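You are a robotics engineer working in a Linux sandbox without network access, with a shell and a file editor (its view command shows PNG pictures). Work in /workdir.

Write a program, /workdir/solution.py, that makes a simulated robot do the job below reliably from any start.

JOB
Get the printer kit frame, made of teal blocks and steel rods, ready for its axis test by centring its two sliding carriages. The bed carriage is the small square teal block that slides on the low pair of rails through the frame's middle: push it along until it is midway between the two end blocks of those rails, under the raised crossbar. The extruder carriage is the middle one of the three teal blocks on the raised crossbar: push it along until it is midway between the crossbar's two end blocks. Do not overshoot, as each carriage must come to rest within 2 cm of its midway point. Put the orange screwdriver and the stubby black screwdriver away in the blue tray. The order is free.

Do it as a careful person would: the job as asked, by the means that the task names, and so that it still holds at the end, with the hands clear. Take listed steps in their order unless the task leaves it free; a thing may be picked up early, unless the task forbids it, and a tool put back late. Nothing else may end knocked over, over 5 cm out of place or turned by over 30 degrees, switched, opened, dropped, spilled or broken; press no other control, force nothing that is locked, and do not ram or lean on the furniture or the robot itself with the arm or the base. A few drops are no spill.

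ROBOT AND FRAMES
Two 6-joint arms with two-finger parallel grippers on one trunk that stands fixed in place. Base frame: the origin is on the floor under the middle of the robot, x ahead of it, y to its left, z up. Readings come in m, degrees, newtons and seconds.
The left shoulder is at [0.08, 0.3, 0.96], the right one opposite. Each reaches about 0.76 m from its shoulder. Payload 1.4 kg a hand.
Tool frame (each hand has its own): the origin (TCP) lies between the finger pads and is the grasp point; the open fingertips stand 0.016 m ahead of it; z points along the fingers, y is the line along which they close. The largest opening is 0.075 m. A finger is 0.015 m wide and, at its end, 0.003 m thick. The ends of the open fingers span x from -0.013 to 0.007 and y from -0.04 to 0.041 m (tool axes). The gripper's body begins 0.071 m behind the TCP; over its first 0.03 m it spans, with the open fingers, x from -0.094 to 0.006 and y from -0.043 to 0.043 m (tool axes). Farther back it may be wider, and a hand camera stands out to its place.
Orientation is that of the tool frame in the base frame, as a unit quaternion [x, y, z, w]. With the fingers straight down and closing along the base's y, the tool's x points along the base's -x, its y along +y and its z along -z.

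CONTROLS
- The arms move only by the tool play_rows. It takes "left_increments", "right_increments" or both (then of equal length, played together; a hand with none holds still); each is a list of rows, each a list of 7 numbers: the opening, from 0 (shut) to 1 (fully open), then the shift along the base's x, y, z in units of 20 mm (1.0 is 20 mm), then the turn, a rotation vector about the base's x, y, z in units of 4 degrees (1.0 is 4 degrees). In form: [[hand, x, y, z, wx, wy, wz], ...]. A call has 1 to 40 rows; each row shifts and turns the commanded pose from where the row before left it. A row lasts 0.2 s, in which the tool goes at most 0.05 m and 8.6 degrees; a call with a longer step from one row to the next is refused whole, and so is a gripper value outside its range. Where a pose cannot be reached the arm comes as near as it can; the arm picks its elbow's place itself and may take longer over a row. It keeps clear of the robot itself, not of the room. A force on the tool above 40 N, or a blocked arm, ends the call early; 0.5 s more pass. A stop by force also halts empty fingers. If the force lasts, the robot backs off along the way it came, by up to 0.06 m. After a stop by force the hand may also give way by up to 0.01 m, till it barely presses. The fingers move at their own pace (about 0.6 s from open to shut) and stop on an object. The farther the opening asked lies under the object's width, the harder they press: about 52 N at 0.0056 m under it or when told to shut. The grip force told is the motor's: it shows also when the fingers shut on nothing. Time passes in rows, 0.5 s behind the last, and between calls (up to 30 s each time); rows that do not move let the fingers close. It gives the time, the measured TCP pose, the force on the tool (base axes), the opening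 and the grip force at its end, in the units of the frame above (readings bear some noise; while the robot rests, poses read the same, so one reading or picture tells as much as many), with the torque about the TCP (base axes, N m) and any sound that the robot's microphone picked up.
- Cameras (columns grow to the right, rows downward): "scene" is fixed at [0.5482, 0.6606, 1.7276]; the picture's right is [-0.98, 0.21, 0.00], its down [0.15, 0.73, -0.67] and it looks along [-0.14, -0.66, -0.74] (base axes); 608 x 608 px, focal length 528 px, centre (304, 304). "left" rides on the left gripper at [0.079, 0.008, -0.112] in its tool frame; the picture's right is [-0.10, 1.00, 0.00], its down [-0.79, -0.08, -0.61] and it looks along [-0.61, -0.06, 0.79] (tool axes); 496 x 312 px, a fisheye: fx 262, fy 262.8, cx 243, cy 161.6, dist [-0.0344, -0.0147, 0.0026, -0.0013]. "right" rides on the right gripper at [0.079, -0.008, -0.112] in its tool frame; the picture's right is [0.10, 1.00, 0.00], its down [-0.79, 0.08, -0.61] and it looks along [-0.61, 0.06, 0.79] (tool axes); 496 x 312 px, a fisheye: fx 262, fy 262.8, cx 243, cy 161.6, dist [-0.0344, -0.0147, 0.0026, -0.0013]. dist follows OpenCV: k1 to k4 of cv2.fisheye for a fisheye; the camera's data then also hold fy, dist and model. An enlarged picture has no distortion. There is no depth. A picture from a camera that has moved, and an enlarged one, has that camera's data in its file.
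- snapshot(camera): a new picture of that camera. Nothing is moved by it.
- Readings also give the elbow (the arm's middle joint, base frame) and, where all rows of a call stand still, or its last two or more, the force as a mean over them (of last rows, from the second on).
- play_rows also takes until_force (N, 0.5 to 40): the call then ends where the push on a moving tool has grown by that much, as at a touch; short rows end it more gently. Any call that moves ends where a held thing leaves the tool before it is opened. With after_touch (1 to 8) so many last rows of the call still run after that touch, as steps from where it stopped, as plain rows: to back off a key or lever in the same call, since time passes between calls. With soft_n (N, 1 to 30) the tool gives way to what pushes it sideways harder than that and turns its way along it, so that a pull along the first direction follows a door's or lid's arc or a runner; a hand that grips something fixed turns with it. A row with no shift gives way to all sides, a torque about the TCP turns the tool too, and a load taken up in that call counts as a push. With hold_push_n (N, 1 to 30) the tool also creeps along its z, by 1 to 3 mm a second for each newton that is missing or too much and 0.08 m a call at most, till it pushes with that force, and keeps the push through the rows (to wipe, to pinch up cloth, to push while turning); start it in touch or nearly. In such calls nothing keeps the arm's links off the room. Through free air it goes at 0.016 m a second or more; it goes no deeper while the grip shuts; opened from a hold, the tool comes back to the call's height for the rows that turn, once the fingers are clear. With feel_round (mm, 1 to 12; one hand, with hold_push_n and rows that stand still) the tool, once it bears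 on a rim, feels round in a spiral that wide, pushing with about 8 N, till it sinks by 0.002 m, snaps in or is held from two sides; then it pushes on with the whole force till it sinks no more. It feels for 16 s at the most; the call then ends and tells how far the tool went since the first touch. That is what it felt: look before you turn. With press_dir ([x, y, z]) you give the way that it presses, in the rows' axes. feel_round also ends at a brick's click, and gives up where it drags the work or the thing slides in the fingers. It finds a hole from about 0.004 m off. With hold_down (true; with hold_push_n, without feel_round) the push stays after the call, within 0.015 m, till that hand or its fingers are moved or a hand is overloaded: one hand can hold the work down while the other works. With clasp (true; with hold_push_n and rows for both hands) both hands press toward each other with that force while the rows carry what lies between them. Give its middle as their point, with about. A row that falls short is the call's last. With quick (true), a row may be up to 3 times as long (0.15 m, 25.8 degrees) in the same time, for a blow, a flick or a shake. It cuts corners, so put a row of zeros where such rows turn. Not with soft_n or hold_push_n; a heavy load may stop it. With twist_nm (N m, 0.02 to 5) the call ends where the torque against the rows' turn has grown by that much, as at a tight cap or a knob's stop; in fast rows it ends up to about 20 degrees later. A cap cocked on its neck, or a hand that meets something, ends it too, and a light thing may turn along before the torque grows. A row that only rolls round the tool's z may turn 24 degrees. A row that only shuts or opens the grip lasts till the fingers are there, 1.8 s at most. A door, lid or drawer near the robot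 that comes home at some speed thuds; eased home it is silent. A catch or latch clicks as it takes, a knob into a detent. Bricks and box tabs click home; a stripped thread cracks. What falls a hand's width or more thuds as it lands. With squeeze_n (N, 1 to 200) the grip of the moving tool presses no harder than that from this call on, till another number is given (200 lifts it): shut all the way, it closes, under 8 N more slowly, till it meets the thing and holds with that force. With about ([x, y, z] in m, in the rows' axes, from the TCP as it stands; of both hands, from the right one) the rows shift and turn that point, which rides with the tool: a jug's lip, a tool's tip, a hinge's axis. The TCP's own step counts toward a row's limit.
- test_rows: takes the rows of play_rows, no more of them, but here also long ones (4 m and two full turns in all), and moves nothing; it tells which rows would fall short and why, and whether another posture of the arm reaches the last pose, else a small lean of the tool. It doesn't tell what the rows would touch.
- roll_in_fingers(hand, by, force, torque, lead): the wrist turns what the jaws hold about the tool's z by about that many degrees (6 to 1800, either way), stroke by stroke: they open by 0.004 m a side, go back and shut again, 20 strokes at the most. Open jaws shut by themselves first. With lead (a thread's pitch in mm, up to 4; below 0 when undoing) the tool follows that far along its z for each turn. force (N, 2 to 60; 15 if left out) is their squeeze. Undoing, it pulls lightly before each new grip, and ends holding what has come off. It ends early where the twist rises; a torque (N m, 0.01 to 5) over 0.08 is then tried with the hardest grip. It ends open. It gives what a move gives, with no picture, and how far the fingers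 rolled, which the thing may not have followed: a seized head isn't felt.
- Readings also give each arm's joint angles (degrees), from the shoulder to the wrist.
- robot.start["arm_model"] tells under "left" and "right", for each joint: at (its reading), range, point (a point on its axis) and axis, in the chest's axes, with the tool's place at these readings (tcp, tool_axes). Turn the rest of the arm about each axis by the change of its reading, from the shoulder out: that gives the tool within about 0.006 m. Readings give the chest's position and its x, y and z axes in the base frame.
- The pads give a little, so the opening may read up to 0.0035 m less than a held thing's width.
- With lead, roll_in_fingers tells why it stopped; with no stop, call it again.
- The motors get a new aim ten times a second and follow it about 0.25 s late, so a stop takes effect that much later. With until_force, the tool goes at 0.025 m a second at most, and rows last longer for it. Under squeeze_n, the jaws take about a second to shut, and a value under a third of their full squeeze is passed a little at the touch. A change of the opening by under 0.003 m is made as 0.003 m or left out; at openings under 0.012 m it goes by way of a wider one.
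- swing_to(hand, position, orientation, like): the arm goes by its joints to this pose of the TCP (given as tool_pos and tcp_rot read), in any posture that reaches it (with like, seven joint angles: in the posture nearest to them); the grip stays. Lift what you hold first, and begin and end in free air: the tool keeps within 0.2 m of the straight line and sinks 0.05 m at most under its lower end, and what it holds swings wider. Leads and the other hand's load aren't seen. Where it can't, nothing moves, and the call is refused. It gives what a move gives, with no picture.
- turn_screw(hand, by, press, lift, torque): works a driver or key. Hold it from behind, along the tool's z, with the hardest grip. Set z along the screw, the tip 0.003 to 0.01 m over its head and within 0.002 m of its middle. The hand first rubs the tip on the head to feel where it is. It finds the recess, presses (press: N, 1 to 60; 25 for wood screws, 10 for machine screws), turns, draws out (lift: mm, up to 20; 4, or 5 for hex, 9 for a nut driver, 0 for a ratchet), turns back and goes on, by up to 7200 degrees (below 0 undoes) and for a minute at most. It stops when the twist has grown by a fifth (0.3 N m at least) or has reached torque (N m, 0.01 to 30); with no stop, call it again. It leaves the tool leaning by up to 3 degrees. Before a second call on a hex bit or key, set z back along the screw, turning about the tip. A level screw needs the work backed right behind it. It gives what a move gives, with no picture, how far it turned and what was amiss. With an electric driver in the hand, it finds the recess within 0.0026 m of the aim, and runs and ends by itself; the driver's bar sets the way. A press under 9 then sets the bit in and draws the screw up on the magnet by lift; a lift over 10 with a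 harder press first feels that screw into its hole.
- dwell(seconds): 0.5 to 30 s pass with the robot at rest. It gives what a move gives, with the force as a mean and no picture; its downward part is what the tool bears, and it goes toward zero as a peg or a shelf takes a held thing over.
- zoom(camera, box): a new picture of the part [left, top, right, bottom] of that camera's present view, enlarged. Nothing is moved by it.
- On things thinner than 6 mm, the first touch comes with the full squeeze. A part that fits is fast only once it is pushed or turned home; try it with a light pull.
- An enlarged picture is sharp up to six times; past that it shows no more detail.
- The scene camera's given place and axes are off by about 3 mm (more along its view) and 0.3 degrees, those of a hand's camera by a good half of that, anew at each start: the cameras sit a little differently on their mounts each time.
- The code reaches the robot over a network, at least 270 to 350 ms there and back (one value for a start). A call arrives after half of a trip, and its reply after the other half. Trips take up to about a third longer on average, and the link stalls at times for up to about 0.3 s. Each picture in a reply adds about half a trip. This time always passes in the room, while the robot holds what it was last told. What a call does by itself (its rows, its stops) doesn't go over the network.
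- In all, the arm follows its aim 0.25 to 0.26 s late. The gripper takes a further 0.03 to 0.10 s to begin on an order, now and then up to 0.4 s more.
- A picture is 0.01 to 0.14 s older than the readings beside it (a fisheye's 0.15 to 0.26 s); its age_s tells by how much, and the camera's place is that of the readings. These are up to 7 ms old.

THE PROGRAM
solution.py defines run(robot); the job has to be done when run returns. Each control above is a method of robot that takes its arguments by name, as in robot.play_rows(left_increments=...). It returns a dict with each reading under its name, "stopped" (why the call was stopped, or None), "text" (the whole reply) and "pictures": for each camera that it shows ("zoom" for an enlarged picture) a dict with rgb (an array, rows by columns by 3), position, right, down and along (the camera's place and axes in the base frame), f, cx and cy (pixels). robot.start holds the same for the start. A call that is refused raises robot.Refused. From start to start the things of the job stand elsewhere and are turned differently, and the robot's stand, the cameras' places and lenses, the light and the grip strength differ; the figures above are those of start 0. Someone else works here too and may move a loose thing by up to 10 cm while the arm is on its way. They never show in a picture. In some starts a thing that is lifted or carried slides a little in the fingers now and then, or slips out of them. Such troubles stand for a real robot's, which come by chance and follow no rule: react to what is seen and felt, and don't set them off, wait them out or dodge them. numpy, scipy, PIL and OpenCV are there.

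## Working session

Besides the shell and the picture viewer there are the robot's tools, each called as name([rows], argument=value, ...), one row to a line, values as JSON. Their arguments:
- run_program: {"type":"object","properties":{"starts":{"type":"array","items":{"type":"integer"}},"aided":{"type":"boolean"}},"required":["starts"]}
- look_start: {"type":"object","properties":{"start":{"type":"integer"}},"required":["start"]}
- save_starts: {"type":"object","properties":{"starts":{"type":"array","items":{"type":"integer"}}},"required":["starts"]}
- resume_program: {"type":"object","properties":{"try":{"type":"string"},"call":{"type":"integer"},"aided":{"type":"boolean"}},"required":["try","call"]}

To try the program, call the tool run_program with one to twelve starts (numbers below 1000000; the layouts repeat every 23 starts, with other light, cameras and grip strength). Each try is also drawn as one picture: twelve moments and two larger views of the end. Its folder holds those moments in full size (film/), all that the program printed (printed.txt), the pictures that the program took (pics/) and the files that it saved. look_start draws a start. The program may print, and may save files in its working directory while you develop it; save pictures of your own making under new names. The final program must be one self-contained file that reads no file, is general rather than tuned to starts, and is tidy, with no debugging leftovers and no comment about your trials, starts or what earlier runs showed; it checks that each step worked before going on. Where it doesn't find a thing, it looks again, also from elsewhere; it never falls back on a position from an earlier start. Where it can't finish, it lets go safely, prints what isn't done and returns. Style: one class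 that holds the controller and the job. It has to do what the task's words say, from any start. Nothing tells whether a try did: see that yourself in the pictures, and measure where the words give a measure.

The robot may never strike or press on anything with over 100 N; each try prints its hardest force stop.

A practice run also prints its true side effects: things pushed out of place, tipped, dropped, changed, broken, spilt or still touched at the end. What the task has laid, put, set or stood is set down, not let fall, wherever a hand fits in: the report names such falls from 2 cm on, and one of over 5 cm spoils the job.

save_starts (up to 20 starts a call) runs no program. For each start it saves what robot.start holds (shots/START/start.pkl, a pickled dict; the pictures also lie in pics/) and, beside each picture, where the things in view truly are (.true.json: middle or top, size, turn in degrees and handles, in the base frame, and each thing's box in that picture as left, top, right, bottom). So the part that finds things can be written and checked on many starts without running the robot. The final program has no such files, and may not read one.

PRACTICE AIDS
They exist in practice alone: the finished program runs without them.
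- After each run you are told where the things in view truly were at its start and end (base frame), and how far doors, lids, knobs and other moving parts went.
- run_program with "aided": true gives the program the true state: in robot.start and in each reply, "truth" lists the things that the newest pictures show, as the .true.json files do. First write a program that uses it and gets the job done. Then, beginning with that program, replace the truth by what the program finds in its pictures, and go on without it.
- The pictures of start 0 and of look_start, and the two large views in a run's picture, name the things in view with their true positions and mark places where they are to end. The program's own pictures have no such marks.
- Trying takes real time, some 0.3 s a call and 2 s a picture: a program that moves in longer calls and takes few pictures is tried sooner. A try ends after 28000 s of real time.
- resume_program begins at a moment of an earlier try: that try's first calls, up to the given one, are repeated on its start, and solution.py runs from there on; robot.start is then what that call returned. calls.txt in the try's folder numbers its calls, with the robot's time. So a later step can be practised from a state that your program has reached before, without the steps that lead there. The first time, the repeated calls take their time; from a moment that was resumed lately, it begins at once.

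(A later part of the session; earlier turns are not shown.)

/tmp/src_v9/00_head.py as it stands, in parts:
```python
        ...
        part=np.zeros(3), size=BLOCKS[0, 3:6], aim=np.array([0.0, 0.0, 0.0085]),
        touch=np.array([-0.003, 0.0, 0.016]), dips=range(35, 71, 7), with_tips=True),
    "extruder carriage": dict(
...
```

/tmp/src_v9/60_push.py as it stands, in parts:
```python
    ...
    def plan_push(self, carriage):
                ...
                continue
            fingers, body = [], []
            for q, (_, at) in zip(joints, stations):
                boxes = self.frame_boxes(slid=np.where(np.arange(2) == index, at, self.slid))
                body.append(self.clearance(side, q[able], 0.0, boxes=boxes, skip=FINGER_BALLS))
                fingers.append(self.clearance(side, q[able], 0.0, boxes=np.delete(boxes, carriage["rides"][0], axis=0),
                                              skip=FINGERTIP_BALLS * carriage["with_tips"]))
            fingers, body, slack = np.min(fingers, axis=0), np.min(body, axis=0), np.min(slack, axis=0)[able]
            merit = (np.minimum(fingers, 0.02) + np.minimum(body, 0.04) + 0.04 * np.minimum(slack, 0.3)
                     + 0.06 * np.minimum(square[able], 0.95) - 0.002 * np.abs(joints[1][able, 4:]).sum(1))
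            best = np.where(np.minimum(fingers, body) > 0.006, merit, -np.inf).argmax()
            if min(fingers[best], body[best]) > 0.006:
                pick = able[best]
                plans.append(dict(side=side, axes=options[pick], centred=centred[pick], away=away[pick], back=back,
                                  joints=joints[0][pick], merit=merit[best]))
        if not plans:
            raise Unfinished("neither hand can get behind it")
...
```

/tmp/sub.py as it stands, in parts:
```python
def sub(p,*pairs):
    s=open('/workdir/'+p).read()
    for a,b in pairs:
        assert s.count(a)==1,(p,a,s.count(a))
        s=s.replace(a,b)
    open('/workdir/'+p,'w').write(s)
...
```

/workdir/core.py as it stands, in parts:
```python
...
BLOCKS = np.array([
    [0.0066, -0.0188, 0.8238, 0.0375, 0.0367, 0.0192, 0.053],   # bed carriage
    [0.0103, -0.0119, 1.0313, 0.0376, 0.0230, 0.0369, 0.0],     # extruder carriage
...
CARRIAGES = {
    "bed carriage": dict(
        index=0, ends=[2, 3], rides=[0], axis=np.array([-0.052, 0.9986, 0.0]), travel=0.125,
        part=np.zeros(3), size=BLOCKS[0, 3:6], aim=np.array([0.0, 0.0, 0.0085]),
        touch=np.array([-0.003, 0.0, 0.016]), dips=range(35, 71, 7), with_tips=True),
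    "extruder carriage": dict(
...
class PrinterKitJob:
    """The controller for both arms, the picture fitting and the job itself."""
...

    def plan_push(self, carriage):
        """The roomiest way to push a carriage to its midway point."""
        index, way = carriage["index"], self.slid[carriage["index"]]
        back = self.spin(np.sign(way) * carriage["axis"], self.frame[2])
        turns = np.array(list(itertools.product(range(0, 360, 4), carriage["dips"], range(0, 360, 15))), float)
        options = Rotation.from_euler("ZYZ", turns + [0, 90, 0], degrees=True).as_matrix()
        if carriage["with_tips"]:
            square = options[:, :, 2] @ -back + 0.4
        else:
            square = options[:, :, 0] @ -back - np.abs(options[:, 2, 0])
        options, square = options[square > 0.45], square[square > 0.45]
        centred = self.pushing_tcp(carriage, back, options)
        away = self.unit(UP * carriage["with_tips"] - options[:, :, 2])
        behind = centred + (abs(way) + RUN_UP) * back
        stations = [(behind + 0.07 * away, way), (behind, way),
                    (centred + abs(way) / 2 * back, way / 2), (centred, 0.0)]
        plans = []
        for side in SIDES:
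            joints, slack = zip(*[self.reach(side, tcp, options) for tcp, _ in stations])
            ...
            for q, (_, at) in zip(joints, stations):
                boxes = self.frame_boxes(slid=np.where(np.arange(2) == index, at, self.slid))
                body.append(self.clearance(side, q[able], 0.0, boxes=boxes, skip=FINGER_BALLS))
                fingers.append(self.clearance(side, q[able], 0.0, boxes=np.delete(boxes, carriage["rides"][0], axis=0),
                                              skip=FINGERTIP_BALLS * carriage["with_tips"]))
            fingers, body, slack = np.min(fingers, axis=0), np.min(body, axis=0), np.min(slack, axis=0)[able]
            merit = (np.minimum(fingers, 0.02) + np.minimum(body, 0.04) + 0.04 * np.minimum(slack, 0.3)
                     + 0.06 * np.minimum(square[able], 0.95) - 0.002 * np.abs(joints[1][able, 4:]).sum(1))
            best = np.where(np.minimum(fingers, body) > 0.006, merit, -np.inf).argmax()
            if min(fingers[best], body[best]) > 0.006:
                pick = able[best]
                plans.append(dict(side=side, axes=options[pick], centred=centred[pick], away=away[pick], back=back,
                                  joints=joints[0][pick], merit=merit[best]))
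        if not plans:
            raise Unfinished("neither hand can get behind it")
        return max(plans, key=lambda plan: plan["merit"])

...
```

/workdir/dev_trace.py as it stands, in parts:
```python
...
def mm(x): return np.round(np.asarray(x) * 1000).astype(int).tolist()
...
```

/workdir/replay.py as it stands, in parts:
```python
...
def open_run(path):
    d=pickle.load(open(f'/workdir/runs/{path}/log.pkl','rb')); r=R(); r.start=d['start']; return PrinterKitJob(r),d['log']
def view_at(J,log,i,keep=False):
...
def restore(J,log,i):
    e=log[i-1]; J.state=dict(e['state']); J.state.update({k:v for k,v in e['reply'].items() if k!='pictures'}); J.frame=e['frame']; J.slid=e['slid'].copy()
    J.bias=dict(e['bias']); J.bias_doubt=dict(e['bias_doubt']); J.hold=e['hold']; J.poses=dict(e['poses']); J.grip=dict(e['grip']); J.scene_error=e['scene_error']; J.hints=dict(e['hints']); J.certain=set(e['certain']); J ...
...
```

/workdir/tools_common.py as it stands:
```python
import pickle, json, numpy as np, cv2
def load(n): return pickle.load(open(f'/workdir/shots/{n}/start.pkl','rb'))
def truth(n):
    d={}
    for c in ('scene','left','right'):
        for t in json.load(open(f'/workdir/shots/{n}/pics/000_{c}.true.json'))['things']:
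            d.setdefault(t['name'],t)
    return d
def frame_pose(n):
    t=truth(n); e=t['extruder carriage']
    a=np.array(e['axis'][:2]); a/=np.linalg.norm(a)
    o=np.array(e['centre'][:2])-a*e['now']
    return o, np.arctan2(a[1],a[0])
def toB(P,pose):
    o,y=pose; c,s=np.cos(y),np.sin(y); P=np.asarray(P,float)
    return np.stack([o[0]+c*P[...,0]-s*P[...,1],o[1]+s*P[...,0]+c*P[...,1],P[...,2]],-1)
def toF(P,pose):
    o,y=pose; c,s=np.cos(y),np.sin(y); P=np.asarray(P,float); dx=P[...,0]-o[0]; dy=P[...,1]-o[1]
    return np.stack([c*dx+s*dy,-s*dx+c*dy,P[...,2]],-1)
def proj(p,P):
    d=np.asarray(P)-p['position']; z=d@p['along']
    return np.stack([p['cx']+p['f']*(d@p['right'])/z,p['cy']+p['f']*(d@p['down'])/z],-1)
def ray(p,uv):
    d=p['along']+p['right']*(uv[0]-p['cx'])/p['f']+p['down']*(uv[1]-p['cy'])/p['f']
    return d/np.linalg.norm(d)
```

```bash
cd /workdir && export OMP_NUM_THREADS=1 && cat > /tmp/tpp3.py <<'E'
import sys,glob,os; sys.path.insert(0,'/workdir')
from replay import *
import core,inspect,textwrap
src=textwrap.dedent(inspect.getsource(PrinterKitJob.plan_push)).replace("        best = np.where","        self.dbg.append((side,turns[keep][able],fingers,body,slack,square[able],merit,np.min([q[able,2] for q in joints],0)))\n        best = np.where").replace("options, square = options[square > 0.45]","keep=square>0.45; options, square = options[square > 0.45]")
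ns=dict(vars(core)); exec(src,ns); PrinterKitJob.plan_push=ns['plan_push']
CARRIAGES['bed carriage']['dips']=[35,38,42,45,49,56,63,70]
for name in ('028_start252','028_start256','028_start245','026_start240','028_start258','026_start213','028_start243','026_start228','022_start186'):
    J,log=open_run(name); tr=open(f'/workdir/runs/{name}/trace.txt').read().splitlines()
    for c,k in [(int(l.split()[0]),list(CARRIAGES)[int(l.split()[2])]) for l in tr if ' PUSH ' in l]:
        restore(J,log,c+1); J.dbg=[]; J.plan_push(CARRIAGES[k]); out=[]
        for w in (0,.04,.07):
            best=None
            for side,t,f,b,sl,sq,m,q2 in J.dbg:
                bend=q2-J.arms[side]['crank']; mm=np.where(np.minimum(f,b)>.006,m+w*np.minimum(bend,.75),-9); i=mm.argmax()
                if best is None or mm[i]>best[0]: best=(mm[i],'%s %s f%.0f b%.0f sl%.2f sq%.2f bend %.2f'%(side[0],t[i].astype(int),f[i]*1e3,b[i]*1e3,sl[i],sq[i],bend[i]))
            out.append(best[1])
        print(name[9:],k[:3],' | '.join(out))
E
python3 /tmp/tpp3.py
```

```text
252 bed l [348  49 270] f13 b30 sl0.25 sq0.97 bend 0.50 | l [348  45 270] f10 b24 sl0.37 sq1.01 bend 0.69 | l [348  45 270] f10 b24 sl0.37 sq1.01 bend 0.69
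252 ext l [336  -8 270] f27 b53 sl0.29 sq0.93 bend 0.53 | l [348  -8 270] f31 b50 sl0.47 sq0.84 bend 0.76 | l [348  -8 270] f31 b50 sl0.47 sq0.84 bend 0.76
256 bed l [344  49 270] f13 b30 sl0.30 sq0.99 bend 0.55 | l [348  49 270] f13 b30 sl0.31 sq0.97 bend 0.56 | l [348  45 270] f10 b24 sl0.36 sq1.01 bend 0.74
256 ext l [344   0 270] f29 b55 sl0.32 sq0.87 bend 0.57 | l [348  -8 270] f31 b50 sl0.40 sq0.84 bend 0.65 | l [352  -8 270] f32 b48 sl0.45 sq0.80 bend 0.70
245 bed l [348  49 270] f13 b30 sl0.18 sq0.97 bend 0.43 | l [348  45 270] f10 b24 sl0.36 sq1.01 bend 0.64 | l [348  42 270] f8 b19 sl0.36 sq1.04 bend 0.75
245 ext l [340   0 270] f28 b56 sl0.35 sq0.91 bend 0.60 | l [348  -8 270] f31 b50 sl0.48 sq0.84 bend 0.74 | l [348  -8 270] f31 b50 sl0.48 sq0.84 bend 0.74
240 bed l [352  45 330] f13 b38 sl0.38 sq0.99 bend 0.63 | l [352  45 330] f13 b38 sl0.38 sq0.99 bend 0.63 | l [352  45 330] f13 b38 sl0.38 sq0.99 bend 0.63
240 ext l [336   0 270] f27 b57 sl0.32 sq0.93 bend 0.57 | l [344   0 270] f29 b55 sl0.50 sq0.87 bend 0.75 | l [344   0 270] f29 b55 sl0.50 sq0.87 bend 0.75
258 bed l [352  45 330] f13 b38 sl0.32 sq0.98 bend 0.57 | l [352  45 330] f13 b38 sl0.32 sq0.98 bend 0.57 | l [348  49 270] f13 b30 sl0.46 sq0.97 bend 0.76
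258 ext l [340   0 270] f28 b56 sl0.35 sq0.90 bend 0.60 | l [348   0 270] f31 b53 sl0.44 sq0.84 bend 0.76 | l [348   0 270] f31 b53 sl0.44 sq0.84 bend 0.76
213 bed l [356  45 330] f13 b38 sl0.65 sq0.96 bend 0.90 | l [356  45 330] f13 b38 sl0.65 sq0.96 bend 0.90 | l [356  45 330] f13 b38 sl0.65 sq0.96 bend 0.90
213 ext l [340   0 270] f28 b56 sl0.32 sq0.90 bend 0.57 | l [348   0 270] f31 b53 sl0.48 sq0.84 bend 0.78 | l [348   0 270] f31 b53 sl0.48 sq0.84 bend 0.78
243 bed r [312  45 330] f13 b38 sl0.78 sq0.95 bend 1.38 | r [312  45 330] f13 b38 sl0.78 sq0.95 bend 1.38 | r [312  45 330] f13 b38 sl0.78 sq0.95 bend 1.38
243 ext r [308   0 270] f32 b50 sl0.31 sq0.79 bend 0.63 | r [312   0 270] f34 b48 sl0.39 sq0.74 bend 0.75 | r [312   0 270] f34 b48 sl0.39 sq0.74 bend 0.75
228 bed r [312  45 330] f13 b38 sl0.72 sq0.95 bend 1.15 | r [312  45 330] f13 b38 sl0.72 sq0.95 bend 1.15 | r [312  45 330] f13 b38 sl0.72 sq0.95 bend 1.15
228 ext r [328   0 270] f37 b35 sl0.20 sq0.53 bend 0.45 | r [328   0 270] f37 b35 sl0.20 sq0.53 bend 0.45 | r [332   0 270] f28 b28 sl0.32 sq0.47 bend 0.57
186 bed r [312  45 330] f13 b38 sl0.70 sq0.95 bend 1.67 | r [312  45 330] f13 b38 sl0.70 sq0.95 bend 1.67 | r [312  45 330] f13 b38 sl0.70 sq0.95 bend 1.67
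186 ext r [304  16 270] f32 b47 sl0.25 sq0.83 bend 0.67 | r [308  16 270] f33 b45 sl0.32 sq0.79 bend 0.80 | r [308  16 270] f33 b45 sl0.32 sq0.79 bend 0.80
```

```bash
cd /workdir && export OMP_NUM_THREADS=1 && sed -i "s/\[35,38,42,45,49,56,63,70\]/range(37,66,4)/; s/for w in (0,.04,.07)/for w in (.05,.07)/; s/m+w\*np.minimum(bend,.75)/m-.04*np.minimum(sl,.3)+w*np.minimum(sl,.45)/" /tmp/tpp3.py && python3 /tmp/tpp3.py
```

```text
252 bed l [348  49 270] f13 b30 sl0.25 sq0.97 bend 0.50 | l [344  45 270] f10 b24 sl0.41 sq1.04 bend 0.66
252 ext l [344  -8 270] f30 b51 sl0.45 sq0.87 bend 0.70 | l [344  -8 270] f30 b51 sl0.45 sq0.87 bend 0.70
256 bed l [348  49 270] f13 b30 sl0.31 sq0.97 bend 0.56 | l [348  49 270] f13 b30 sl0.31 sq0.97 bend 0.56
256 ext l [352  -8 270] f32 b48 sl0.45 sq0.80 bend 0.70 | l [352  -8 270] f32 b48 sl0.45 sq0.80 bend 0.70
245 bed l [344  45 270] f10 b24 sl0.36 sq1.04 bend 0.61 | l [344  45 270] f10 b24 sl0.36 sq1.04 bend 0.61
245 ext l [344  -8 270] f29 b51 sl0.43 sq0.88 bend 0.68 | l [344  -8 270] f29 b51 sl0.43 sq0.88 bend 0.68
240 bed l [352  45 330] f13 b38 sl0.38 sq0.99 bend 0.63 | l [352  45 330] f13 b38 sl0.38 sq0.99 bend 0.63
240 ext l [340  -8 270] f28 b52 sl0.43 sq0.91 bend 0.68 | l [340  -8 270] f28 b52 sl0.43 sq0.91 bend 0.68
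258 bed l [352  45 330] f13 b38 sl0.32 sq0.98 bend 0.57 | l [352  45 330] f13 b38 sl0.32 sq0.98 bend 0.57
258 ext l [344   0 270] f29 b54 sl0.44 sq0.87 bend 0.69 | l [344   0 270] f29 b54 sl0.44 sq0.87 bend 0.69
213 bed l [356  45 330] f13 b38 sl0.65 sq0.96 bend 0.90 | l [356  45 330] f13 b38 sl0.65 sq0.96 bend 0.90
213 ext l [344   0 270] f29 b54 sl0.44 sq0.87 bend 0.69 | l [344   0 270] f29 b54 sl0.44 sq0.87 bend 0.69
243 bed r [312  45 330] f13 b38 sl0.78 sq0.95 bend 1.38 | r [312  45 330] f13 b38 sl0.78 sq0.95 bend 1.38
243 ext r [312   8 270] f34 b45 sl0.40 sq0.74 bend 0.65 | r [316   8 270] f35 b43 sl0.49 sq0.69 bend 0.76
228 bed r [312  45 330] f13 b38 sl0.72 sq0.95 bend 1.15 | r [312  45 330] f13 b38 sl0.72 sq0.95 bend 1.15
228 ext r [328   0 270] f37 b35 sl0.20 sq0.53 bend 0.45 | r [328   0 270] f37 b35 sl0.20 sq0.53 bend 0.45
186 bed r [312  45 330] f13 b38 sl0.70 sq0.95 bend 1.67 | r [312  45 330] f13 b38 sl0.70 sq0.95 bend 1.67
186 ext r [312  24 270] f35 b42 sl0.45 sq0.74 bend 0.70 | r [312  24 270] f35 b42 sl0.45 sq0.74 bend 0.70
```

```bash
cd /workdir && python3 - <<'E'
import sys; sys.path.insert(0,'/tmp')
from sub import *
sub('src/00_head.py',('dips=range(35, 71, 7)','dips=range(37, 66, 4)'))
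sub('src/60_push.py',('0.04 * np.minimum(slack, 0.3)','0.07 * np.minimum(slack, 0.45)'))
E
./build.sh dev_log.py dev_trace.py && grep -n "range(37, 66\|slack, 0.45" solution.py | cut -c1-130; rm -rf /tmp/src_v10 && cp -r src /tmp/src_v10
```

```text
66:        touch=np.array([-0.003, 0.0, 0.016]), dips=range(37, 66, 4), with_tips=True),
1165:            merit = (np.minimum(fingers, 0.02) + np.minimum(body, 0.04) + 0.07 * np.minimum(slack, 0.45)
```

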